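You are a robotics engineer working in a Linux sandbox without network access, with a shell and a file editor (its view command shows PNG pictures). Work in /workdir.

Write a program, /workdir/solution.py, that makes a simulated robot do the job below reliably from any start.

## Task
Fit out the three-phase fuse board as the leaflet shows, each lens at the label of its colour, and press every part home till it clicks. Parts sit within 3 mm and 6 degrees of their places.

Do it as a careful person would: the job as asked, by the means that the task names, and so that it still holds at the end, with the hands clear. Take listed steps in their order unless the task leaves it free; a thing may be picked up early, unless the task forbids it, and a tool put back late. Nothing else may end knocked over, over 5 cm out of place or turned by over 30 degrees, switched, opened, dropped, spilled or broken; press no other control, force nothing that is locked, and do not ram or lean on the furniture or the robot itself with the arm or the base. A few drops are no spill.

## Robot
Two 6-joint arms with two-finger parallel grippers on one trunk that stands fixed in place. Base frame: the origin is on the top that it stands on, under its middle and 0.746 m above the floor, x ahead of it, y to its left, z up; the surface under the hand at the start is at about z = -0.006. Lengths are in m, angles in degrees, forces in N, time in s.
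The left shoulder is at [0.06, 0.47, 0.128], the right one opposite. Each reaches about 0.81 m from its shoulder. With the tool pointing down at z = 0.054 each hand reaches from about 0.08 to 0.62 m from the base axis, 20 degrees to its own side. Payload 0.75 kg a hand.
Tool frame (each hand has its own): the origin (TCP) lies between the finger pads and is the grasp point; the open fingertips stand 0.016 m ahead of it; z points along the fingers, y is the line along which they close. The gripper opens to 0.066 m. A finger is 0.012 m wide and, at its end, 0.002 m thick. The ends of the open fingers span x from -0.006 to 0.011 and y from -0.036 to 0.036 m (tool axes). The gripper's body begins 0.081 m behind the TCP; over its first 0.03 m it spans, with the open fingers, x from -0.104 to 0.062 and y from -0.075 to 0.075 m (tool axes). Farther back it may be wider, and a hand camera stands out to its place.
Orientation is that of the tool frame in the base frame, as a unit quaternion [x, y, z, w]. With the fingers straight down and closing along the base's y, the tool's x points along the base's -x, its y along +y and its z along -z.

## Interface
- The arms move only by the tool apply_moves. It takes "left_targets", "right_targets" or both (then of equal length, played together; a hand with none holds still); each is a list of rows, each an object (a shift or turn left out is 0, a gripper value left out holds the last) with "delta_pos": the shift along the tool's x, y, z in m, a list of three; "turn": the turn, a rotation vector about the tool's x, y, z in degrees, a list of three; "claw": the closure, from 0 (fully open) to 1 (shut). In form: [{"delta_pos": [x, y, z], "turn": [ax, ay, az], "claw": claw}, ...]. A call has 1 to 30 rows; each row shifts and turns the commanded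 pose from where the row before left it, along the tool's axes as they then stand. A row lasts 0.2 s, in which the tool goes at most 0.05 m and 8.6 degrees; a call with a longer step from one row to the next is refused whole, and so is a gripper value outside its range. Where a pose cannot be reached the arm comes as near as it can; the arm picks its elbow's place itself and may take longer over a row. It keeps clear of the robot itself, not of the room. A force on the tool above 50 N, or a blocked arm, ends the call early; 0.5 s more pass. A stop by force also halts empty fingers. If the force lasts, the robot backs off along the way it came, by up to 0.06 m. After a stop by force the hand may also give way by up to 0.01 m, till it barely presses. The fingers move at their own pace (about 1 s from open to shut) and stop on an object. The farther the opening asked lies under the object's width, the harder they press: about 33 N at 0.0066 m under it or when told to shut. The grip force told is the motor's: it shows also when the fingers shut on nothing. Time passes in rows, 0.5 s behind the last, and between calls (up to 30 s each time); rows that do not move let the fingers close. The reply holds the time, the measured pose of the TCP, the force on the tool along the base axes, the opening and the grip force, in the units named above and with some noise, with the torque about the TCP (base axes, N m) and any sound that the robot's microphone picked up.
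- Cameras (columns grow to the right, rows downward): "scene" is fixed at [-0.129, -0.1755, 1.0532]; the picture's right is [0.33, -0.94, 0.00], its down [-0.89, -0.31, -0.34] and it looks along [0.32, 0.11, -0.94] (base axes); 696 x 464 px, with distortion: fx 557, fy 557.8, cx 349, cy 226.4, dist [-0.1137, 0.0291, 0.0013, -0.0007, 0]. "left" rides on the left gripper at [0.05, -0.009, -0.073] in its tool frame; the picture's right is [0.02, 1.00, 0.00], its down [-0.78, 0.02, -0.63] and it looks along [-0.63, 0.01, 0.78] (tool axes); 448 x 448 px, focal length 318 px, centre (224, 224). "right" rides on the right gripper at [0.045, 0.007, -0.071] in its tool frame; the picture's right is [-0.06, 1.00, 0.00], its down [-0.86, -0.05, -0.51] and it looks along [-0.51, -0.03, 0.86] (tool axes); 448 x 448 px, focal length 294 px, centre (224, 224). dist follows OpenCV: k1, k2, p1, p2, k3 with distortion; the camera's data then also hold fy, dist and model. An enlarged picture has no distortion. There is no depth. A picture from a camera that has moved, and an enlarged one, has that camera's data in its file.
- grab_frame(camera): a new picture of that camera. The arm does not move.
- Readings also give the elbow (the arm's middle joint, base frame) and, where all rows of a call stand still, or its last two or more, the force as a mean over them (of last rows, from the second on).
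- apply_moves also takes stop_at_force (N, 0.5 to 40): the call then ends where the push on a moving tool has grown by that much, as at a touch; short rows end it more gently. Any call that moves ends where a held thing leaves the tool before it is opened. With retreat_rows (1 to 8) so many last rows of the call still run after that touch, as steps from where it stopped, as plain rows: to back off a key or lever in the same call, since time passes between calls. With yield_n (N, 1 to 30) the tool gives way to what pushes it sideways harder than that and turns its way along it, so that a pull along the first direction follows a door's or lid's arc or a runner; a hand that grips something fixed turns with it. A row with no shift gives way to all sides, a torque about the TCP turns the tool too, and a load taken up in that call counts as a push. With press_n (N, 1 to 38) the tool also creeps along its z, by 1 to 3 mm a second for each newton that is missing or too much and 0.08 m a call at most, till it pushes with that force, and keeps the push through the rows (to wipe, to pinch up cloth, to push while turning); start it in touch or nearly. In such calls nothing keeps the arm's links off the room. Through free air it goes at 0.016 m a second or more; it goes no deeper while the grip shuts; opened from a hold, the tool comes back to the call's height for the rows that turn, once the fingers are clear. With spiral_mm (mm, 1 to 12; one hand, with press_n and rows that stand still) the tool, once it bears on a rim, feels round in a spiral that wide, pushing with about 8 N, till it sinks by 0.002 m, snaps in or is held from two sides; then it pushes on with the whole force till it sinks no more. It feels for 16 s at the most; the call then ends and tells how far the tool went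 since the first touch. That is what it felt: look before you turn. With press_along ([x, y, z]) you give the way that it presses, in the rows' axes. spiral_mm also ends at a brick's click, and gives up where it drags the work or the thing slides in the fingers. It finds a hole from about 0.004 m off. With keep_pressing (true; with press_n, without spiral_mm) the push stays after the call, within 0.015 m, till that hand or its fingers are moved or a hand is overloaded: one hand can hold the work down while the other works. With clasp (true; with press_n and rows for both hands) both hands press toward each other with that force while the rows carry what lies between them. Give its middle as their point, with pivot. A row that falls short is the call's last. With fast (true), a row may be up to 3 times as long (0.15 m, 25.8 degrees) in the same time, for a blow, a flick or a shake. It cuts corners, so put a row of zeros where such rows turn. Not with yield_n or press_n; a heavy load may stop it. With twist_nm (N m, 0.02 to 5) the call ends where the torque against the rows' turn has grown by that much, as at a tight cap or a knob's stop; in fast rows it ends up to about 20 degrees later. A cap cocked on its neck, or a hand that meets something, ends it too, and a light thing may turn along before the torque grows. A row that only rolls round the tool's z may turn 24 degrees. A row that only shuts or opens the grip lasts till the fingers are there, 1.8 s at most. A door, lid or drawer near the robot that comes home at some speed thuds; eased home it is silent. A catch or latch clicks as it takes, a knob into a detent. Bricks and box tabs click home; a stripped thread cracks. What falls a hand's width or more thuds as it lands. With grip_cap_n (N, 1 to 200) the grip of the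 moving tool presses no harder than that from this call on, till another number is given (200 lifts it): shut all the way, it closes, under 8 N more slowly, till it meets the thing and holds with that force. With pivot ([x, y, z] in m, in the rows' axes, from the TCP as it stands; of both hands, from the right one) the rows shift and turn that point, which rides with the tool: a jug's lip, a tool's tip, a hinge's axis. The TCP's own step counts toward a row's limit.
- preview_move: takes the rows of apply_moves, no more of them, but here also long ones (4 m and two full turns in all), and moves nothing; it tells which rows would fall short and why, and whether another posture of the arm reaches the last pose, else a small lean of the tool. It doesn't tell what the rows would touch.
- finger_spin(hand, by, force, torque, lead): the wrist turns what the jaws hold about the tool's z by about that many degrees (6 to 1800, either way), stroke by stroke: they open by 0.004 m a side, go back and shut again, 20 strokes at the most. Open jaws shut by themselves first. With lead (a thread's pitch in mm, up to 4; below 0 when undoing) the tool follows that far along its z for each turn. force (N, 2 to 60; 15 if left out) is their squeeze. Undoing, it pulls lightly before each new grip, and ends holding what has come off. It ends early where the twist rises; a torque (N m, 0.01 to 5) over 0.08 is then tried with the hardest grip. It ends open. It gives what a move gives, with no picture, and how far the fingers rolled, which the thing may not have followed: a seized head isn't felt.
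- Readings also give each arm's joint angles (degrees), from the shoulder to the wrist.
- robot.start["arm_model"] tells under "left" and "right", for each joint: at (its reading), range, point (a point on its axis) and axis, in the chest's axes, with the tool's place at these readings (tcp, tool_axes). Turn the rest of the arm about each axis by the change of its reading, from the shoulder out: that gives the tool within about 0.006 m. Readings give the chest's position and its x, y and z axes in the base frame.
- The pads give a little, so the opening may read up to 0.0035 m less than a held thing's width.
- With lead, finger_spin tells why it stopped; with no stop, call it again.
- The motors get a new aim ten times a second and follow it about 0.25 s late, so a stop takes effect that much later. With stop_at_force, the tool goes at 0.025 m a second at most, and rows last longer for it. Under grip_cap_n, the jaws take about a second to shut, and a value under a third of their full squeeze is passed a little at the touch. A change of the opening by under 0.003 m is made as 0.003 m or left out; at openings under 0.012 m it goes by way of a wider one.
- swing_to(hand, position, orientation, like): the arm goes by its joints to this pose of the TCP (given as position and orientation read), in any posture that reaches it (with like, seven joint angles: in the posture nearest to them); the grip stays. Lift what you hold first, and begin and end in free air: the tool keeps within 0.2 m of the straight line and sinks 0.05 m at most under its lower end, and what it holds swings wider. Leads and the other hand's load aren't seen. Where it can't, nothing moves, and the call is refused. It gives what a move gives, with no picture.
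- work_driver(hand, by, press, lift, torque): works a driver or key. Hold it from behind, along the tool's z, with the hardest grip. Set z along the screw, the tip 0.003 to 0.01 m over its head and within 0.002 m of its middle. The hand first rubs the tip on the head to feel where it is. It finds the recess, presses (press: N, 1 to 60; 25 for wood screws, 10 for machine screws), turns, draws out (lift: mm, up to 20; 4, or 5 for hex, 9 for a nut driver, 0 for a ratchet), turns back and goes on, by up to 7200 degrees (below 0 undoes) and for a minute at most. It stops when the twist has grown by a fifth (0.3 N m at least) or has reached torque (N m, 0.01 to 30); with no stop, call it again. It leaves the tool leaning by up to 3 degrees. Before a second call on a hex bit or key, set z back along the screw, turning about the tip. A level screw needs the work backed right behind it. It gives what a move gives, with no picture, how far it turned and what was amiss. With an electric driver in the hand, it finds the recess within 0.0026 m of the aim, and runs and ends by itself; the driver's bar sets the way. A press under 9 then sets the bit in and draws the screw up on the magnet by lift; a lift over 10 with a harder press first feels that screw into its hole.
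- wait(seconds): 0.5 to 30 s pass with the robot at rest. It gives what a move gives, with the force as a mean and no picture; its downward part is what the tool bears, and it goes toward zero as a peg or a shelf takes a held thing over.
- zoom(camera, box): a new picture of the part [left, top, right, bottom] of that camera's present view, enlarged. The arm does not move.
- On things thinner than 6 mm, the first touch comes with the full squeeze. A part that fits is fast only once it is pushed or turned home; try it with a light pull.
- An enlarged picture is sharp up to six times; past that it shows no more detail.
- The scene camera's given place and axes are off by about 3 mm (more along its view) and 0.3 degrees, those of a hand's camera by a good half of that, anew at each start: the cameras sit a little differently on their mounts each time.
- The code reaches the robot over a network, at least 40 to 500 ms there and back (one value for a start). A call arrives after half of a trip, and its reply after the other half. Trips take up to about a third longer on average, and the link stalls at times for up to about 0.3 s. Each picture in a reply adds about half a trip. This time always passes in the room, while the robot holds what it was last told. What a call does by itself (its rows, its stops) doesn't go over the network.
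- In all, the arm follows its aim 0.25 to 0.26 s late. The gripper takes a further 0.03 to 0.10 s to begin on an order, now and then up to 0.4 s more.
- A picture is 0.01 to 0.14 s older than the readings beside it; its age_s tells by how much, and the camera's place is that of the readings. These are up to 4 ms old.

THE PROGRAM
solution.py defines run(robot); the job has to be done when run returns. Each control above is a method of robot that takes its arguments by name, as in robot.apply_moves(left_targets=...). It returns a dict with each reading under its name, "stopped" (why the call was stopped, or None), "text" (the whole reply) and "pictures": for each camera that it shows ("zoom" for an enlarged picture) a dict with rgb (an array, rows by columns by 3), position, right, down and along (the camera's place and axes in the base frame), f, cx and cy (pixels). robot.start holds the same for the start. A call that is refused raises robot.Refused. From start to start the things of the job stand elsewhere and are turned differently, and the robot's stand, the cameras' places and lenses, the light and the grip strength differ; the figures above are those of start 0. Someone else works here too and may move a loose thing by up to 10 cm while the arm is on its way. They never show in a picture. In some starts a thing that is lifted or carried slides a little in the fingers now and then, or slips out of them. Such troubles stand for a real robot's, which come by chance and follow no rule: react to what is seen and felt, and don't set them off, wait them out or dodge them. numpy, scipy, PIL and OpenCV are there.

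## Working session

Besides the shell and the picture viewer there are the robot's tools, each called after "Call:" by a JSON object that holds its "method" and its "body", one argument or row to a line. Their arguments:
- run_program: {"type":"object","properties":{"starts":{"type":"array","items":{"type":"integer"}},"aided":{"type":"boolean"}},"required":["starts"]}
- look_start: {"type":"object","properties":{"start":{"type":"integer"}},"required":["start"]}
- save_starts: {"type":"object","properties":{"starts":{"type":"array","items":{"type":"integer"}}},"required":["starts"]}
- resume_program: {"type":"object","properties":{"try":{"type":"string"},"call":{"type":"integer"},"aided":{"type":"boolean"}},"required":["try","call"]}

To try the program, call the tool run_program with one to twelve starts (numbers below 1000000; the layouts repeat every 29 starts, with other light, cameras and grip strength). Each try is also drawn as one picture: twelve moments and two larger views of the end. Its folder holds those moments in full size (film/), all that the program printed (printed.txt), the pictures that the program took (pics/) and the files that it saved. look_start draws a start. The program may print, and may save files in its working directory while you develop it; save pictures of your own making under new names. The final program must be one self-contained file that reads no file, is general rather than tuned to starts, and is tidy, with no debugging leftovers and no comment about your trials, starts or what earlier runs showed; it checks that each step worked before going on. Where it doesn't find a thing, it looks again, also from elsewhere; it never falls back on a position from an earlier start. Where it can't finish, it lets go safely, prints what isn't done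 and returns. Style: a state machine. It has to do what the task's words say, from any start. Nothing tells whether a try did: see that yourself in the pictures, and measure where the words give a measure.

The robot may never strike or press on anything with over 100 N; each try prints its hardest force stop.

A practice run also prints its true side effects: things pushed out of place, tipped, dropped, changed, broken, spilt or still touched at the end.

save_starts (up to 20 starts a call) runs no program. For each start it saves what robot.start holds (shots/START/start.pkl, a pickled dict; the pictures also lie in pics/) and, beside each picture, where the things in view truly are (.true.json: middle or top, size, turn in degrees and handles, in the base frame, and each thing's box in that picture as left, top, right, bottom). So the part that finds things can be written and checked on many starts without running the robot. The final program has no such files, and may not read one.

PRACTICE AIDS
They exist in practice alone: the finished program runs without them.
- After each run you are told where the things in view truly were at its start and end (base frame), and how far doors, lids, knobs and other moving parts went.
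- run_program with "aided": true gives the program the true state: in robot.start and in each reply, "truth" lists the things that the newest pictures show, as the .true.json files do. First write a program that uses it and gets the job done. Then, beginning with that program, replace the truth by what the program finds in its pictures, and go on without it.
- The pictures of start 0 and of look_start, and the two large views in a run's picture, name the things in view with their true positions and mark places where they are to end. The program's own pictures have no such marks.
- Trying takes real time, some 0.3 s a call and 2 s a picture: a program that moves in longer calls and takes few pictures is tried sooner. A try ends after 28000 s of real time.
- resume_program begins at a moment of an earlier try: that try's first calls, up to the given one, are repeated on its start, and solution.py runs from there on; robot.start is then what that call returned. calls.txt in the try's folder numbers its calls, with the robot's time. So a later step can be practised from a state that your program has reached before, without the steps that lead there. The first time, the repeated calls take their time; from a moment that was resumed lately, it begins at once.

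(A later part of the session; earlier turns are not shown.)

```bash
cd /workdir && ls && wc -l src/*.py && cat src/a_geom.py src/b_shape.py src/c_models.py
```

```text
dev.py
exp
pics
runs
shots
solution.py
src
start0
stats.py
tmp
tools.py
   94 src/a_geom.py
  103 src/b_shape.py
   91 src/c_models.py
  211 src/d_view.py
   77 src/e_kin.py
  179 src/f_arm.py
   86 src/g_terrain.py
  114 src/h_parts.py
   90 src/i_bench.py
 1045 total
"""Fits out the three-phase fuse board: bases, lamp bodies, carriers, lenses."""
import itertools

import cv2
import numpy as np
from scipy.spatial import ConvexHull
from scipy.spatial.transform import Rotation

MM = 0.001
X, Y, Z = np.eye(3)


# ---------------------------------------------------------------- poses

def rot(vector):
    """Rotation matrix (or matrices) of a rotation vector in degrees."""
    vector = np.array(vector, float)
    return Rotation.from_rotvec(vector.reshape(-1, 3), degrees=True).as_matrix().reshape(vector.shape + (3,))


def rotvec(T):
    """Rotation vector in degrees of a pose or a rotation matrix."""
    return Rotation.from_matrix(T[..., :3, :3]).as_rotvec(degrees=True)


def pose(R=np.eye(3), p=(0, 0, 0)):
    R, p = np.asarray(R, float), np.asarray(p, float)
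    T = np.zeros(np.broadcast_shapes(R.shape[:-2], p.shape[:-1]) + (4, 4))
    T[..., :3, :3], T[..., :3, 3], T[..., 3, 3] = R, p, 1
    return T


def shift(p):
    return pose(p=p)


def turn(vector):
    return pose(rot(vector))


def inv(T):
    return np.linalg.inv(T)


def apply(T, points):
    """Points mapped by a pose, or by each of a stack of poses."""
    moved = np.asarray(points) @ np.swapaxes(T[..., :3, :3], -1, -2)
    return moved + (T[..., None, :3, 3] if np.ndim(points) > 1 else T[..., :3, 3])


def norm(v):
    return np.linalg.norm(v, axis=-1)


def unit(v):
    return v / np.maximum(norm(v), 1e-12)[..., None]


def angle(a, b):
    return np.degrees(np.arccos(np.clip(np.sum(unit(a) * unit(b), -1), -1, 1)))


def skew(v):
    return np.cross(np.eye(3), v)


def between(A, B, fractions):
    """Poses on the straight way from A to B."""
    f = np.asarray(fractions, float)[:, None]
    return pose(A[:3, :3] @ rot(f * rotvec(inv(A) @ B)), A[:3, 3] + f * (B[:3, 3] - A[:3, 3]))


def difference(A, B):
    """Shift (m) and turn (rad) about its own origin that bring pose B to pose A."""
    return np.r_[A[:3, 3] - B[:3, 3], np.radians(rotvec(A[:3, :3] @ B[:3, :3].T))]


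def nudged(T, step):
    """The pose T after a shift and turn as difference() gives them."""
    return pose(rot(np.degrees(step[3:])) @ T[:3, :3], T[:3, 3] + step[:3])


def aligning(a, b):
    """The least rotation that turns direction a into direction b."""
    axis = np.cross(a, b)
    if norm(axis) < 1e-9:
        axis = np.cross(a, [0.3, 0.5, 0.8])
    return rot(unit(axis) * angle(a, b))


def certainty(metres, degrees):
    """Information matrix of a pose that is known that well."""
    sigma = np.r_[np.broadcast_to(metres, 3), np.radians(np.broadcast_to(degrees, 3))]
    return np.diag(sigma ** -2.0)


# ---------------------------------------------------------------- shapes

WHITE, BRASS, BLACK, STEEL, GLASS, BROWN, HOLE, LABEL, WOOD, GREEN = range(10)


def circle(radius, z, x=0.0, y=0.0, n=28):
    a = np.arange(n) * 2 * np.pi / n
    return np.c_[x + radius * np.cos(a), y + radius * np.sin(a), np.full(n, z)]


def oblong(length, width, z, x=0.0, y=0.0, radius=0.0):
    """Outline of a level rectangle with rounded corners."""
    points = []
    for k, (sx, sy) in enumerate([(1, 1), (-1, 1), (-1, -1), (1, -1)]):
        for a in np.radians(90 * k + np.linspace(0, 90, 4 if radius else 1)):
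            points.append([x + sx * (length / 2 - radius) + radius * np.cos(a),
                           y + sy * (width / 2 - radius) + radius * np.sin(a), z])
    return np.array(points)


def block(length, width, low, high, x=0.0, y=0.0, radius=0.0, bevel=0.0):
    rings = [oblong(length, width, z, x, y, radius) for z in (low, high - bevel)]
    if bevel:
        rings.append(oblong(length - 2 * bevel, width - 2 * bevel, high, x, y, radius - bevel))
    return np.vstack(rings)


def lathe(profile, x=0.0, y=0.0, n=28):
    return np.vstack([circle(radius, z, x, y, n) for radius, z in profile])


def frustum(*levels):
    """Corners of a solid given as (z, x from, x to, y from, y to) at some levels."""
    return np.array([(x, y, z) for z, x0, x1, y0, y1 in levels for x in (x0, x1) for y in (y0, y1)], float)


class Shape:
    """A rigid thing made of convex solids, with flat marks on level faces (given in mm).

    A solid is (points, material); a mark is (outline, material, side), with side +1 for a
    mark that is seen from above and -1 for one that is seen from below.
    """

    def __init__(self, solids, marks=(), scale=1.0, spacing=1.5):
        k = scale * MM
        self.corners, self.planes, self.materials = [], [], []
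        self.marks = [(np.asarray(outline) * k, material, side) for outline, material, side in marks]
        edges = []
        for points, material in solids:
            hull = ConvexHull(np.asarray(points, float))
            normals = hull.equations[:, :3]
            self.corners.append(hull.points[hull.vertices] * k)
            self.planes.append(np.unique(hull.equations.round(5), axis=0) * [1, 1, 1, k])
            self.materials.append(material)
            for face, slot in np.argwhere(hull.neighbors > np.arange(len(normals))[:, None]):
                one, two = normals[face], normals[hull.neighbors[face, slot]]
                if one @ two < 0.99999:
                    a, b = hull.points[np.delete(hull.simplices[face], slot)]
                    edges.append((a, b, one, two, one + two, material, len(self.planes) - 1))
        for outline, material, side in marks:
            for a, b in zip(outline, np.roll(outline, -1, 0)):
                edges.append((a, b, side * Z, 0 * Z, np.cross(b - a, Z), material, -1))
        a, b, one, two, out, material, owner = map(np.array, zip(*edges))
        counts = np.maximum(1, np.round(norm(b - a) / spacing)).astype(int)
        which = np.repeat(np.arange(len(a)), counts)
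        along = np.concatenate([(np.arange(n) + 0.5) / n for n in counts])
        self.point = (a[which] + along[:, None] * (b - a)[which]) * k
        self.tangent = ((b - a) / counts[:, None])[which] * k
        self.faces = np.stack([one[which], two[which]])
        self.outward, self.material, self.owner = out[which], material[which], owner[which]
        everything = np.vstack(self.corners)
        self.hull = everything[ConvexHull(everything).vertices]
        self.middle = (everything.min(0) + everything.max(0)) / 2
        self.radius = norm(everything - self.middle).max()

    def hits(self, eye, points):
        """For each solid, where the rays from eye (0) through the points (1) enter it."""
        entries = np.full((len(self.planes), len(points)), np.inf)
        rays = points - eye
        directions = unit(rays)
        for entry, planes, corners in zip(entries, self.planes, self.corners):
            middle = corners.mean(0)
            near = np.flatnonzero(norm(np.cross(directions, middle - eye)) < norm(corners - middle).max())
            height = planes[:, :3] @ eye + planes[:, 3]
            slope = rays[near] @ planes[:, :3].T + 1e-15
            t = -height / slope
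            enter = np.where(slope < 0, t, 0).max(1, initial=0)
            leave = np.where(slope > 0, t, np.inf).min(1, initial=np.inf)
            entry[near] = np.where(enter < leave, enter, np.inf)
        return entries

    def outline(self, eye):
        """Edge samples that show from eye, and the material behind each (-1: none of its own)."""
        facing = np.sum(self.faces * unit(eye - self.point), -1)
        index = np.flatnonzero(np.where(self.owner < 0, facing[0] > 0.15, facing[0] * facing[1] < 0))
        entries = self.hits(eye, self.point[index])
        entries[np.arange(len(entries))[:, None] == self.owner[index]] = np.inf
        first = entries.min(0)
        behind = np.where(np.isfinite(first), np.array(self.materials)[entries.argmin(0)], -1)
        shows = (1 - first) * norm(eye - self.point[index]) < 0.3 * MM
        return index[shows], behind[shows]


# ---------------------------------------------------------------- the kit (mm, at scale 1)
# The board's frame lies in the middle of its top, x toward the labels. A part's frame lies in
# the face that it is seated on, with the board's axes once it is fitted.

COLUMNS = (72, 0, -72)
FUSE_ROW, LAMP_ROW, LABEL_ROW = -28, 52, 80.5
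MAT_LEVEL, TABLE_LEVEL = -42, -54
SIDES = (-1, 1)
DOME = [(16.6 * np.cos(a), 13 + 12 * np.sin(a)) for a in np.radians([0, 15, 30, 45, 60, 75, 88])]
SOLIDS = {
    "base": [(block(78, 36, 0, 24, radius=4, bevel=1.5), WHITE)]
    + [(lathe([(2.9, -9), (2.9, 0)], x=26 * k, n=12), BRASS) for k in SIDES],
    "lamp": [(lathe([(10.9, -24), (10.9, 0)]), BLACK), (lathe([(18.8, 0), (18.8, 8), (18, 9)]), BLACK),
             (lathe([(12, 9), (12, 16), (11, 17)]), STEEL), (lathe([(6, 17), (6, 18.5), (3.5, 21)], n=16), STEEL)],
    "carrier": [(block(60, 30, 0, 10, radius=4, bevel=1.5), WHITE), (block(50, 18, 10, 26, radius=5.5, bevel=2.3), WHITE)]
    + [(block(14, 4, -13, 0, x=20 * k), BRASS) for k in SIDES],
    "lens": [(lathe([(16.6, 0)] + DOME), GLASS)]}
MARKS = {
    "base": [(oblong(14.8, 4.8, 24, x=20 * k), HOLE, 1) for k in SIDES]
    + [(circle(3, 24, x=33 * k, n=14), BRASS, 1) for k in SIDES],
    "lamp": [(circle(11.4, 17), STEEL, 1)], "carrier": [], "lens": [(circle(12, 0), GLASS, -1)]}
SEATS = {"base": (FUSE_ROW, 0, 0), "lamp": (LAMP_ROW, 0, 0), "carrier": (FUSE_ROW, 0, 24), "lens": (LAMP_ROW, 0, 9)}


def seat_place(kind, column):
    return np.array(SEATS[kind]) + COLUMNS[column] * Y


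def part_shapes(scale):
    return {kind: Shape(SOLIDS[kind], MARKS[kind], scale) for kind in SOLIDS}


def board_shape(scale, fitted=()):
    """The board with the parts that are fitted, each given as (kind, column)."""
    solids = [(block(176, 236, MAT_LEVEL, -6, radius=4), WOOD), (block(180, 240, -6, 0, radius=6), BROWN)]
    marks = []
    for y in COLUMNS:
        marks += [(circle(11.3, 0, LAMP_ROW, y), HOLE, 1), (oblong(11, 40, 0, LABEL_ROW, y), LABEL, 1)]
        marks += [(circle(3.3, 0, FUSE_ROW + 26 * k, y, n=12), HOLE, 1) for k in SIDES]
    for kind, column in fitted:
        place = seat_place(kind, column)
        solids += [(points + place, material) for points, material in SOLIDS[kind] if points[:, 2].min() >= 0]
        marks += [(outline + place, material, side) for outline, material, side in MARKS[kind] if side > 0]
    return Shape(solids, marks, scale, spacing=2.5)


def kit_shape(scale):
    """The mat with its racks and the blocks round the board."""
    solids = [(block(270, 760, TABLE_LEVEL, MAT_LEVEL, radius=8), GREEN)]
    for y, k in itertools.product((196, 264, 332), SIDES):
        solids += [(block(64, 5, MAT_LEVEL, MAT_LEVEL + 11, 52, y + 8.5 * k), WOOD),
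                   (block(48, 5, MAT_LEVEL, MAT_LEVEL + 15, -62, y + 7.5 * k), WOOD)]
    solids += [(block(6, 196, MAT_LEVEL, MAT_LEVEL + 26, 52 + 15 * k, -260), WOOD) for k in SIDES]
    return Shape(solids + [(block(200, 260, MAT_LEVEL, MAT_LEVEL + 14), WOOD)], [], scale, spacing=5)


def leaflet_shape(side, height=290, margin=0):
    """One end of the leaflet's stand, from its front corner on."""
    ends = sorted([side * margin, -side * 260])
    return Shape([(frustum((0, -margin, 0.73 * height, *ends), (height, 0.73 * height - margin - 1, 0.73 * height, *ends)),
                   WHITE)], spacing=100)


def stand_shape(shoulders):
    """The arms' feet and the camera mast between them, from the table up."""
    solids = [(lathe([(58, 0), (58, 30)]), BLACK), (lathe([(25, 0), (25, 300)]), BLACK)]
    for x, y, _ in np.array(shoulders) / MM:
        solids += [(block(330, 220, 0, 12, x - 60, y), BLACK), (lathe([(95, 0), (90, 25)], x, y), BLACK),
                   (lathe([(62, 0), (55, 170)], x, y), BLACK)]
    return Shape(solids, spacing=100)


TABLE = Shape([(block(780, 1380, -1, 0, -10), WOOD)], spacing=100)
WALLS = Shape([(block(200, 1800, 0, 900, 490), WHITE)] + [(block(1200, 200, 0, 900, 0, 830 * k), WHITE) for k in SIDES],
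              spacing=100)


# ---------------------------------------------------------------- the gripper (mm, tool frame)

FINGER = (frustum((17, -2, 7.5, 0, 1.5), (-35, -22, 19, 5.4, 24)),
          frustum((-35, -22, 19, 5.4, 24), (-43, -25, 26.5, 6.5, 26), (-50, -26, 28, 7, 27), (-56, -24, 25, 7, 27)))


def finger_solids(opening):
    return [(points + [0, opening / MM / 2, 0]) * [1, k, 1] for points in FINGER for k in SIDES]


def finger_shape(opening):
    return Shape([(points, BLACK) for points in finger_solids(opening)], spacing=2.5)
```

```bash
cd /workdir && cat src/d_view.py src/e_kin.py
```

```text
# ---------------------------------------------------------------- pictures

class View:
    """A picture without distortion, with its camera's pose T and what stands before the lens."""

    def __init__(self, picture, T=None):
        axes = np.c_[picture["right"], picture["down"], picture["along"]]
        self.T = pose(Rotation.from_matrix(axes).as_matrix(), picture["position"]) if T is None else T
        self.f = picture["f"]
        self.centre = np.array([picture["cx"], picture["cy"]]) - 0.5
        self.rgb = cv2.GaussianBlur(np.asarray(picture["rgb"], np.float32), (0, 0), 0.8)
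        self.size = np.array(self.rgb.shape[1::-1])
        self.covered = np.zeros(self.rgb.shape[:2], np.uint8)
        self.strange = np.ones(self.rgb.shape[:2], np.float32)

    def project(self, points):
        local = (points - self.T[:3, 3]) @ self.T[:3, :3]
        return self.centre + self.f * local[..., :2] / np.maximum(local[..., 2:], 0.002)

    def magnification(self, point):
        """Pixels to a millimetre at that point."""
        return self.f * MM / max((point - self.T[:3, 3]) @ self.T[:3, 2], 0.03)

    def rays(self, pixels):
        flat = (np.asarray(pixels, float) - self.centre) / self.f
        return unit(np.concatenate([flat, np.ones_like(flat[..., :1])], -1) @ self.T[:3, :3].T)

    def on_level(self, pixels, height):
        """Where the pixels' rays meet a level plane."""
        rays = self.rays(pixels)
        return self.T[:3, 3] + rays * (height - self.T[2, 3]) / np.minimum(rays[..., 2:], -1e-3)

    def silhouette(self, shape, T, grow=0, only=None):
        """Mask of a shape, or only of its solids of one material, grown by some pixels."""
        mask = np.zeros_like(self.covered)
        for corners, material in zip(shape.corners, shape.materials):
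            points = apply(T, corners)
            depth = (points - self.T[:3, 3]) @ self.T[:3, 2] - 0.01
            ahead, behind = depth > 0, depth <= 0
            if ahead.any() and only in (None, material):
                part = (depth[ahead, None] / (depth[ahead, None] - depth[behind]))[..., None]
                cuts = points[ahead, None] * (1 - part) + points[behind] * part
                pixels = np.round(self.project(np.vstack([points[ahead], *cuts])) * 4).astype(np.int32)
                cv2.fillConvexPoly(mask, cv2.convexHull(pixels), 1, shift=2)
        return grown(mask, grow)

    def free(self, pixels, covered):
        """Which pixels lie in the picture and are not covered."""
        inside = np.all((pixels > 2) & (pixels < self.size - 3), -1)
        u, v = np.clip(np.round(pixels), 0, self.size - 1).astype(int).T
        return inside & (covered[v, u] == 0)


def grown(mask, pixels):
    size = 2 * int(round(abs(pixels))) + 1
    kernel = cv2.getStructuringElement(cv2.MORPH_ELLIPSE, (size, size))
    return cv2.dilate(mask, kernel) if pixels > 0 else cv2.erode(mask, kernel)


def sample(image, pixels):
    """The image's values at a two-dimensional array of pixel positions."""
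    return cv2.remap(image, np.ascontiguousarray(pixels, np.float32), None, cv2.INTER_LINEAR,
                     borderMode=cv2.BORDER_REPLICATE)


class Outline:
    """The samples of a shape's outline that a picture shows."""

    def __init__(self, shape, T, view, covered):
        self.view = view
        index, behind = shape.outline(apply(inv(T), view.T[:3, 3]))
        world = apply(T, shape.point[index])
        pixels = view.project(world)
        keep = view.free(pixels, covered) & ((world - view.T[:3, 3]) @ view.T[:3, 2] > 0.01)
        index, behind, world, self.pixels = index[keep], behind[keep], world[keep], pixels[keep]
        self.count, self.share, self.points = len(index), len(index) / max(len(keep), 1), shape.point[index]
        self.along = view.project(world + shape.tangent[index] @ T[:3, :3].T) - self.pixels
        out = view.project(world + 1e-5 * shape.outward[index] @ T[:3, :3].T) - self.pixels
        across = unit(self.along[:, ::-1] * [1, -1])
        self.across = across * np.where(np.sum(across * out, 1) < 0, -1, 1)[:, None]
        material = shape.material[index]
        faint = behind == material
        self.length = np.minimum(norm(self.along), 12) * np.where(faint & (shape.owner[index] >= 0), 0.3, 1)
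        self.dark = ((material == HOLE) | (material == BRASS) & (behind == WHITE)) & ~faint
        self.pale = np.isin(material, (WHITE, STEEL)) & ~faint


class Edges(Outline):
    """The edges that a picture has near a shape's outline, up to reach pixels across it."""

    def __init__(self, shape, T, view, covered, reach):
        super().__init__(shape, T, view, covered)
        if not self.count:
            return
        steps = np.arange(-int(reach) - 3, int(reach) + 4)
        line = self.pixels[:, None] + steps[None, :, None] * self.across[:, None]
        aside = (unit(self.along) * np.clip(norm(self.along) / 3, 1, 3)[:, None])[:, None]
        profile = sum(sample(view.rgb, line + k * aside) for k in (-1, 0, 1)) / 3
        change = profile[:, 2:] - profile[:, :-2]
        lighter = change.mean(2)
        step = np.sqrt(lighter ** 2 + 2 * np.sum((change - lighter[..., None]) ** 2, 2))
        before, peak, after = step[:, :-2], step[:, 1:-1], step[:, 2:]
        self.offset = steps[2:-2] + np.clip(
            0.5 * (after - before) / np.maximum(2 * peak - before - after, 1e-6), -0.5, 0.5)
        contrast = peak / (profile[:, 2:-2].mean(2) + 40)
        strength = np.where((peak >= before) & (peak > after), np.clip((contrast - 0.025) / 0.12, 0, 1), 0)
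        strength *= np.sqrt(peak / np.maximum(cv2.dilate(peak, np.ones((1, 7), np.uint8)), 1e-6))
        paler = profile[:, 3:-1].min(2) > profile[:, 1:-3].min(2)
        wrong = np.where(paler, self.pale[:, None], self.dark[:, None])
        self.strength = strength * np.where(wrong, 0.4, 1)

    def match(self, T, spread):
        """For each sample: the way to its likeliest edge in pixels, and how much that counts."""
        moved = np.sum((self.view.project(apply(T, self.points)) - self.pixels) * self.across, 1)
        miss = self.offset - moved[:, None]
        likely = self.strength / (1 + (miss / spread) ** 2) ** 2
        best = np.arange(self.count), likely.argmax(1)
        return miss[best], likely[best]

    def slopes(self, T):
        """How the samples move across their edges as the shape shifts and turns."""
        world = apply(T, self.points)
        axes = self.view.T[:3, :3]
        local = (world - self.view.T[:3, 3]) @ axes
        depth = local[:, 2:]
        pull = np.c_[self.across, -np.sum(self.across * local[:, :2] / depth, 1)] * self.view.f / depth @ axes.T
        return np.c_[pull, np.cross(world - T[:3, 3], pull)]


class Fit:
    """A shape's pose as refined on the edges in some pictures.

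    T is the pose, information what the pictures tell of it, support the share of the outline
    that lies on edges and seen the outline's length in pixels.
    """

    def __init__(self, shape, T, views, prior, reaches=(10, 5, 3), covered=None, expected=None):
        expected = T if expected is None else expected
        covered = covered or [view.covered for view in views]
        self.support, self.seen, self.information = 0.0, 0.0, np.zeros((6, 6))
        for reach in reaches:
            found = [Edges(shape, T, view, mask, reach) for view, mask in zip(views, covered)]
            found = [edges for edges in found if edges.count]
            for spread in np.geomspace(reach, max(reach / 2.5, 1.0), 4):
                self.information, pull = np.zeros((6, 6)), prior @ difference(expected, T)
                for edges in found:
                    miss, likely = edges.match(T, spread)
                    slopes = edges.slopes(T)
                    weighted = slopes.T * (likely * edges.length / (6 * spread ** 2))
                    self.information += weighted @ slopes
                    pull += weighted @ miss
                T = nudged(T, np.linalg.solve(self.information + prior, pull))
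        self.T = T
        self.seen = sum(edges.length.sum() for edges in found)
        self.share = max((edges.share for edges in found), default=0)
        if found:
            self.support = sum(edges.length @ np.minimum(1, 2 * edges.match(T, 2.0)[1]) for edges in found) / self.seen


BEARINGS = 16


def edge_maps(rgb, k):
    """For each bearing, where the picture (made k times as large) gets darker that way."""
    rgb = np.sqrt(cv2.resize(rgb, None, fx=k, fy=k, interpolation=cv2.INTER_AREA) + 10)
    gx, gy = (cv2.Sobel(rgb, cv2.CV_32F, *order, scale=0.125) for order in ((1, 0), (0, 1)))
    strongest = (gx ** 2 + gy ** 2).argmax(2)[..., None]
    pale = rgb.min(2)
    gx, gy = (np.take_along_axis(g, strongest, 2)[..., 0] for g in (gx, gy))
    sense = np.where(gx * cv2.Sobel(pale, cv2.CV_32F, 1, 0) + gy * cv2.Sobel(pale, cv2.CV_32F, 0, 1) > 0, -1, 1)
    size = np.hypot(gx, gy) + 1e-6
    crest = (size / cv2.dilate(size, np.ones((3, 3), np.uint8))) ** 2
    weight = np.clip((size - 0.06) / 0.25, 0, 1) * crest
    maps = []
    for a in np.arange(BEARINGS) * 2 * np.pi / BEARINGS:
        match = (weight * np.maximum(sense * (gx * np.cos(a) + gy * np.sin(a)) / size, 0) ** 6).astype(np.float32)
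        maps.append(cv2.blur(grown(match, 1), (3, 3)))
    return np.array(maps)


def bearing(across):
    return np.round(np.arctan2(across[..., 1], across[..., 0]) * BEARINGS / 2 / np.pi).astype(int) % BEARINGS


def coarse_poses(shape, T, view, covered, shift_px, turn_deg, zoom=0.0, count=3):
    """Poses near T, shifted, turned and scaled in the picture, at which the outline meets most edges."""
    edges = Edges(shape, T, view, covered, 0)
    if edges.count < 10:
        return [T]
    k = min(1.0, 16 / shift_px)
    maps = edge_maps(view.rgb, k)
    maps = np.maximum(maps, np.roll(maps, BEARINGS // 2, 0))
    reach, pad = int(shift_px * k), 80
    windows = np.lib.stride_tricks.sliding_window_view(
        np.pad(maps, ((0, 0), (pad, pad), (pad, pad))), (2 * reach + 1,) * 2, (1, 2))
    middle = edges.pixels.mean(0)
    arms = (edges.pixels - middle) @ [1, 1j]
    step = 3 / (k * np.abs(arms).max())
    turns, sizes = (step * np.arange(-n, n + 1) for n in np.round(np.array([np.radians(turn_deg), zoom]) / step))
    found = []
    for a, size in itertools.product(turns, np.exp(sizes)):
        spots = (arms * size * np.exp(1j * a) + middle @ [1, 1j] + 0.5 + 0.5j) * k + (pad - reach) * (1 + 1j)
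        score = np.tensordot(edges.length, windows[bearing(edges.across), spots.imag.astype(int), spots.real.astype(int)], 1)
        v, u = np.unravel_index(score.argmax(), score.shape)
        found.append((score[v, u], a, size, (u - reach) / k, (v - reach) / k))
    eye, ray = view.T[:3, 3], view.rays(middle)
    distance = norm(apply(T, edges.points) - eye).mean()
    return [pose(aligning(ray, view.rays(middle + (u, v))) @ rot(np.degrees(a) * ray), eye)
            @ shift(ray * distance * (1 / size - 1) - eye) @ T for _, a, size, u, v in sorted(found)[::-1][:count]]


# ---------------------------------------------------------------- kinematics

DOWN = np.diag([-1.0, 1.0, -1.0])
LINK_TO_TOOL = np.array([[0, 0, 1.0], [0, 1, 0], [-1, 0, 0]])


def about(axis, degrees):
    return rot(np.asarray(degrees, float)[..., None] * axis)


class Kinematics:
    """One arm's six joints (degrees): waist, shoulder, elbow, forearm roll, wrist bend, tool roll."""

    LIVE = [0, 1, 3, 4, 5, 6]

    def __init__(self, model, chest):
        point, axis, at = (np.array(model[key])[self.LIVE] for key in ("point", "axis", "at"))
        upper, fore, hand = point[2] - point[1], point[4] - point[2], model["tcp"] - point[4]
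        self.shoulder = point[1] + chest
        self.lengths = norm(np.array([upper, fore, hand]))
        self.sign = np.sign([axis[0, 2], 1, 1, axis[3] @ fore, 1, axis[5] @ hand])
        self.crook = np.degrees(np.arctan2(upper @ np.cross(axis[1], Z), upper[2])) - at[1]
        self.limits = np.array(model["range"])[self.LIVE]

    def chain(self, q):
        """The tool's pose, and a point on each joint's axis and that axis."""
        q = np.asarray(q, float)
        waist = about(Z, q[..., 0])
        upper = waist @ about(Y, q[..., 1] + self.crook - 90)
        fore = waist @ about(Y, q[..., 1] + q[..., 2] - 90) @ about(X, q[..., 3])
        hand = fore @ about(Y, q[..., 4]) @ about(X, q[..., 5])
        elbow = self.shoulder + self.lengths[0] * upper[..., 0]
        wrist = elbow + self.lengths[1] * fore[..., 0]
        shoulder = np.broadcast_to(self.shoulder, elbow.shape)
        points = np.stack([shoulder, shoulder, elbow, wrist, wrist, wrist], -2)
        axes = np.stack([waist[..., 2], waist[..., 1], waist[..., 1], fore[..., 0], fore[..., 1], hand[..., 0]], -2)
        return pose(hand @ LINK_TO_TOOL, wrist + self.lengths[2] * hand[..., 0]), points, axes

    def tool(self, q):
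        return self.chain(q)[0]

    def jacobian(self, q):
        T, points, axes = self.chain(q)
        return np.c_[np.cross(axes, T[:3, 3] - points), axes].T

    def gravity(self, q):
        """The torques (N m) with which the arm's weight pulls on its joints."""
        T, points, axes = self.chain(q)
        elbow, wrist = points[..., 2, :], points[..., 3, :]
        weights = ((7.8, 0.3 * self.shoulder + 0.7 * elbow, 2), (7.2, 0.37 * elbow + 0.63 * wrist, 3),
                   (9.0, apply(T, np.array([-0.004, 0, -0.11])), 6))
        return sum(-weight * np.cross(axes, place[..., None, :] - points)[..., 2] * (np.arange(6) < joints)
                   for weight, place, joints in weights)

    def joints(self, T):
        """Joint angles for tool poses, and how many degrees they keep from any limit or dead point."""
        upper, fore, hand = self.lengths
        wrist = T[..., :3, 3] - hand * T[..., :3, 2] - self.shoulder
        span = norm(wrist)
        lift = np.degrees(np.arccos(np.clip((upper ** 2 + span ** 2 - fore ** 2) / (2 * upper * span), -1, 1)))
        bend = np.degrees(np.arccos(np.clip((span ** 2 - upper ** 2 - fore ** 2) / (2 * upper * fore), -1, 1)))
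        waist = np.degrees(np.arctan2(wrist[..., 1], wrist[..., 0]))
        shoulder, elbow = angle(wrist, Z) - lift - self.crook, bend + self.crook
        forearm = about(Z, waist) @ about(Y, shoulder + elbow - 90)
        M = np.swapaxes(forearm, -1, -2) @ T[..., :3, :3] @ LINK_TO_TOOL.T
        q = np.stack([waist, shoulder, elbow,
                      np.degrees(np.arctan2(M[..., 1, 0], -M[..., 2, 0])),
                      np.degrees(np.arccos(np.clip(M[..., 0, 0], -1, 1))),
                      np.degrees(np.arctan2(M[..., 0, 1], M[..., 0, 2]))], -1)
        room = np.minimum(q - self.limits[:, 0], self.limits[:, 1] - q).min(-1)
        return q, np.minimum(room, np.minimum(bend - 18, q[..., 4] - 5))

    def as_read(self, q):
        """The seven joint angles as the robot names them."""
        return np.insert(q * self.sign, 2, 0).tolist()
```

```bash
cd /workdir && cat src/f_arm.py src/g_terrain.py
```

```text
# ---------------------------------------------------------------- an arm

WIDEST = 0.066
SAG = np.array([0, 0.148, 0.14, 0.6, 0.45, 0])          # degrees per N m of weight
STICK = np.array([0.33, 0.12, 0.11, 0.13, 0.11, 0.27])  # degrees by which friction holds a joint back
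STICK_LOADED = np.array([0, 0.083, 0.08, 0, 0, 0])      # more of that per N m of weight


class Arm:
    """Moves one arm to true poses, allowing for its joints' play, sag and friction.

    errors holds the joints' offsets (degrees), the shift of the arm's foot (m) and the shift (m)
    and turn (rad) of the camera on the hand. The calibration keeps it up to date.
    """

    def __init__(self, robot, side):
        self.robot, self.side = robot, side
        model, chest = robot.start["arm_model"][side], np.array(robot.start["chest position"])
        self.kin = Kinematics(model, chest)
        tool = pose(Rotation.from_matrix(np.transpose(model["tool_axes"])).as_matrix(), model["tcp"] + chest)
        self.mount = inv(tool) @ View(robot.start["pictures"][side]).T
        self.errors = np.zeros(15)
        self.bias = np.zeros((2, 6))
        self.clicks = 0
        self.read(robot.start)
        self.aim, self.aim_known = self.q.copy(), False
        self.home = self.joints(pose(DOWN, self.kin.shoulder + [0.19, 0, 0.1]))[0]

    def read(self, reply):
        self.reply = reply
        axes = Rotation.from_quat(reply[self.side + "_orientation"]).as_matrix()
        self.q = self.kin.joints(pose(axes, reply[self.side + "_position"]))[0]
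        self.force = np.array(reply[self.side + "_force"])
        self.opening = reply[self.side + "_opening"]
        self.clicks += any(line.startswith("heard") and ("snap" in line or "click" in line)
                           for line in reply["text"].splitlines())

    def true_pose(self, q, errors=None):
        errors = self.errors if errors is None else errors
        return shift(errors[6:9]) @ self.kin.tool(q + errors[:6])

    def camera_pose(self, q, errors=None):
        errors = self.errors if errors is None else errors
        return self.true_pose(q, errors) @ nudged(self.mount, errors[9:])

    @property
    def T(self):
        return self.true_pose(self.q)

    def joints(self, T):
        """The readings at which the tool truly stands at T, and their room in degrees."""
        q, room = self.kin.joints(shift(-self.errors[6:9]) @ T)
        q = q - self.errors[:6]
        return q, np.minimum(room, np.minimum(q - self.kin.limits[:, 0], self.kin.limits[:, 1] - q).min(-1))

    def lag(self, q, way):
        """How far the joints rest from their aims after going that way (-1 to 1 each)."""
        weight = self.kin.gravity(q)
        learnt = (self.bias[0] * (1 - way) + self.bias[1] * (1 + way)) / 2
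        return SAG * weight - way * (STICK + STICK_LOADED * np.abs(weight)) + learnt

    def send(self, aims=(), opening=None, rest=0, **options):
        """Aims the joints at each of these in turn, a row each; returns whether all rows ran."""
        poses = self.kin.tool([self.aim] + list(aims))
        limit = 3 if options.get("fast") else 1
        rows = []
        for A, B in zip(poses, poses[1:]):
            n = int(max(norm(B[:3, 3] - A[:3, 3]) / 0.049, norm(rotvec(inv(A) @ B)) / 8.5) / limit) + 1
            way = between(A, B, np.linspace(0, 1, n + 1))
            rows += [{"delta_pos": D[:3, 3].tolist(), "turn": rotvec(D).tolist()} for D in inv(way[:-1]) @ way[1:]]
        rows += [{"delta_pos": [0, 0, 0]} for _ in range(rest)]
        if opening is not None:
            rows[0]["claw"] = float(np.clip(1 - opening / WIDEST, 0, 1))
        self.aim = np.array(aims[-1]) if len(aims) else self.aim
        for first in range(0, len(rows), 30):
            self.read(self.robot.apply_moves(**{self.side + "_targets": rows[first:first + 30]}, **options))
            if self.reply["stopped"] or "out of reach" in self.reply["text"]:
                self.aim, self.aim_known = self.q.copy(), False
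                return False
        return True

    def follow(self, path, learn=False, **options):
        """Takes the joints through these readings, a row each; in free air it can learn their lag."""
        path = np.asarray(path)
        ahead = path[np.minimum(np.arange(len(path)) + 1, len(path) - 1)]
        way = np.tanh((ahead - np.vstack([self.q, self.q, path])[:len(path)]) / 0.06)
        start = [self.q - self.lag(self.q, way[0])]
        done = self.send(np.vstack([start, path - self.lag(path, way)]), **options)
        if done and learn:
            miss = np.clip(self.q - path[-1], -0.4, 0.4)
            self.bias = np.clip(self.bias + 0.8 * miss * np.clip([-way[-1], way[-1]], 0, 1), -0.6, 0.6)
        return done

    def line(self, T, pace=0.012, **options):
        """Goes straight to T, pace metres a row."""
        step = difference(T, self.T)
        n = int(max(norm(step[:3]) / pace, np.degrees(norm(step[3:])) / 7)) + 1
        return self.follow(self.joints(between(self.T, T, np.arange(1, n + 1) / n))[0], **options)

    def glide(self, path, **options):
        """Runs along a path of joint readings, easing in and out."""
        path = np.vstack([self.q, path])
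        poses = self.kin.tool(path)
        steps = np.max([norm(np.diff(poses[:, :3, 3], axis=0)) / 0.05, norm(rotvec(inv(poses[:-1]) @ poses[1:])) / 15,
                        np.abs(np.diff(path, axis=0) / [9, 8, 9, 14, 12, 18]).max(1)], 0)
        gone = np.r_[0, np.cumsum(steps + 1e-9)]
        rows = np.arange(int(gone[-1]) + 3)
        progress = np.cumsum(np.minimum(np.minimum(rows, rows[::-1]) + 0.7, 2.5))
        places = progress / progress[-1] * gone[-1]
        return self.follow(np.transpose([np.interp(places, gone, joint) for joint in path.T]), fast=True, **options)

    def swing(self, q):
        """Aims the joints afresh, so that the aim is known again."""
        aim = q - self.lag(q, np.tanh((q - self.q) / 0.06))
        T = self.kin.tool(aim)
        self.read(self.robot.swing_to(hand=self.side, position=T[:3, 3].tolist(), like=self.kin.as_read(aim),
                                      orientation=Rotation.from_matrix(T[:3, :3]).as_quat().tolist()))
        self.aim, self.aim_known = aim, not self.reply["stopped"]

    def look(self, box=None):
        """A picture from the hand's camera, or an enlarged part of one."""
        if box is None:
            view = View(self.robot.grab_frame(camera=self.side)["pictures"][self.side])
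        else:
            view = View(self.robot.zoom(camera=self.side, box=[int(v) for v in box])["pictures"]["zoom"])
        self.q = self.kin.joints(view.T @ inv(self.mount))[0]
        view.arm, view.q, view.T = self, self.q, self.camera_pose(self.q)
        view.covered = view.silhouette(finger_shape(self.opening), self.T, view.f / 40)
        return view


class Calibration:
    """Estimates the board's place and size together with the arms' errors (a Kalman filter)."""

    ARM_SPREAD = np.r_[0.5, 0.5, 0.6, 2.5, 2.5, 3, [3 * MM] * 3, [1.7 * MM] * 3, [np.radians(0.2)] * 3]

    def __init__(self, arms, board, scale):
        self.arms = list(arms)
        self.state = np.r_[board[:3, 3], rotvec(board)[2], scale, np.zeros(30)]
        self.covariance = np.diag(np.r_[0.015, 0.015, 0.008, 2, 0.03, self.ARM_SPREAD, self.ARM_SPREAD] ** 2)

    @property
    def board(self):
        return pose(rot(self.state[3] * Z), self.state[:3])

    @property
    def scale(self):
        return self.state[4]

    def errors(self, state, arm):
        first = 5 + 15 * self.arms.index(arm)
        return state[first:first + 15]

    def learn(self, view, fit, scale):
        """Takes in a fit of the board, made at that scale; returns whether it was credible."""
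        arm, seen = view.arm, inv(view.T) @ fit.T

        def mismatch(state):
            found = pose(seen[:3, :3], seen[:3, 3] * state[4] / scale)
            return difference(arm.camera_pose(view.q, self.errors(state, arm)) @ found,
                              pose(rot(state[3] * Z), state[:3]))

        lever = np.eye(6)
        lever[:3, 3:] = -skew(fit.T[:3, 3] - view.T[:3, 3])
        noise = inv(fit.information / 2 + certainty(0.1, 30)) + lever @ inv(certainty(1.1 * MM, 0.25)) @ lever.T
        miss = mismatch(self.state)
        slopes = np.array([(mismatch(self.state + 1e-5 * e) - miss) / 1e-5 for e in np.eye(len(self.state))]).T
        weight = inv(slopes @ self.covariance @ slopes.T + noise)
        self.surprise = miss @ weight @ miss
        if self.surprise > 50:
            return False
        gain = self.covariance @ slopes.T @ weight
        self.state = self.state - gain @ miss
        self.covariance = self.covariance - gain @ slopes @ self.covariance
        for each in self.arms:
            each.errors = self.errors(self.state, each)
        return True


# ---------------------------------------------------------------- keeping clear

class Terrain:
    """The heights of the things on the table, on a grid."""

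    CELL, CORNER, SIZE = 2.5 * MM, np.array([-0.25, -0.9]), np.array([460, 720])

    def __init__(self, level, things):
        heights = np.full(self.SIZE, level, np.float32)
        for shape, T in things:
            for corners, planes in zip(shape.corners, shape.planes):
                window = tuple(slice(index.min(), index.max() + 1) for index in self.cells(apply(T, corners)))
                places = np.moveaxis(np.mgrid[window], 0, -1) * self.CELL + self.CORNER
                planes = planes @ inv(T) + [0, 0, 1e-9, 0]
                cuts = -(places @ planes[:, :2].T + planes[:, 3]) / planes[:, 2]
                top, bottom = cuts[..., planes[:, 2] > 0].min(-1), cuts[..., planes[:, 2] < 0].max(-1)
                heights[window] = np.maximum(heights[window], np.where(top > bottom, top, level))
        self.maps = {0: heights}

    def cells(self, points):
        index = np.clip((points[..., :2] - self.CORNER) / self.CELL + 0.5, 0, self.SIZE - 1).astype(int)
        return index[..., 0], index[..., 1]

    def height(self, points, margin=0):
        """The height of the highest thing within margin mm of each point."""
        if margin not in self.maps:
            self.maps[margin] = grown(self.maps[0], margin * MM / self.CELL)
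        return self.maps[margin][self.cells(points)]

    def depth(self, points, margin=0):
        """How far the lowest of a set of points lies under that height."""
        return (self.height(points, margin) - points[..., 2]).max(-1)


def ring(corners, z):
    """Points round a level polygon that is mirrored in y."""
    corners = np.array(corners + [(x, -y) for x, y in corners[::-1]], float)
    points = [np.linspace(a, b, int(norm(b - a) / 25) + 1, endpoint=False)
              for a, b in zip(corners, np.roll(corners, -1, 0))]
    return np.insert(np.vstack(points), 2, z, 1)


HAND_POINTS = MM * np.vstack([ring([(28, 60), (-26, 60)], -50), ring([(62, 18), (25, 75), (-35, 75)], -70),
                              ring([(-50, 70), (-108, 32)], -86), ring([(35, 50), (-112, 32)], -140),
                              ring([(40, 40), (-40, 40)], -200)])


def finger_points(opening):
    """Points on the two fingers, for one opening or for each of several."""
    tip, root = FINGER[0].reshape(2, 4, 3)
    levels = tip + np.array([0, 0.1, 0.22, 0.38, 0.62, 1])[:, None, None] * (root - tip)
    points = MM * np.concatenate([levels, (levels[:, :2] + levels[:, 2:]) / 2], 1).reshape(-1, 3)
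    points = points + np.asarray(opening)[..., None, None] / 2 * Y
    return np.concatenate([points, points * [1, -1, 1]], -2)


def clear_path(arm, goal, terrain, load):
    """Joint readings that lead to goal, with the shoulder raised so far that the hand passes over things."""
    points = np.vstack([HAND_POINTS, finger_points(WIDEST), load])
    raises = np.arange(0, 40, 1.5)[:, None] * np.eye(6)[1]
    straight = np.linspace(arm.q, goal, 30)
    bulge = np.sin(np.linspace(0, np.pi, 30))[:, None] * [0, 1, 1, 1, 1, 0]
    found = []
    for drawn_in in (0, 0.4, 0.8):
        paths = (straight + drawn_in * bulge * (arm.home - straight))[:, None] - raises
        depths = terrain.depth(apply(arm.true_pose(paths), points), 18) + 0.014
        costs = 1000 * np.maximum(depths, 0) + raises[:, 1] / 10 + 1000 * (paths[..., 1] < arm.kin.limits[1, 0] + 3)
        best = costs.argmin(1)
        best = np.minimum(np.maximum.accumulate(best), np.maximum.accumulate(best[::-1])[::-1])
        found.append((costs.min(1).max() + 2 * drawn_in, paths[np.arange(30), best]))
    path = min(found, key=lambda each: each[0])[1]
    return np.vstack([np.maximum(path, arm.kin.limits[:, 0] + 2), goal])


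def viewpoint(arm, target, distance, terrain, way=-Z):
    """Joint readings at which the hand's camera looks at target about that way, and their cost."""
    leans = [0 * Z] + [rot(a * Z) @ X * lean for lean in (12, 24, 36) for a in range(0, 360, 30)]
    R = (rot(leans)[:, None] @ rot(np.arange(0, 360, 20)[:, None] * Z) @ DOWN).reshape(-1, 3, 3)
    rays = R @ unit(np.array([0, -0.2, 1]))
    tools = pose(R, target - distance * rays) @ inv(arm.mount)
    q, room = arm.joints(tools)
    blocked = terrain.depth(apply(tools, np.vstack([HAND_POINTS, finger_points(WIDEST)])), 18) > -0.02
    costs = angle(rays, way) + 0.08 * np.abs(q - arm.q).max(1) + 1000 * (blocked | (room < 8))
    return q[costs.argmin()], costs.min()
```

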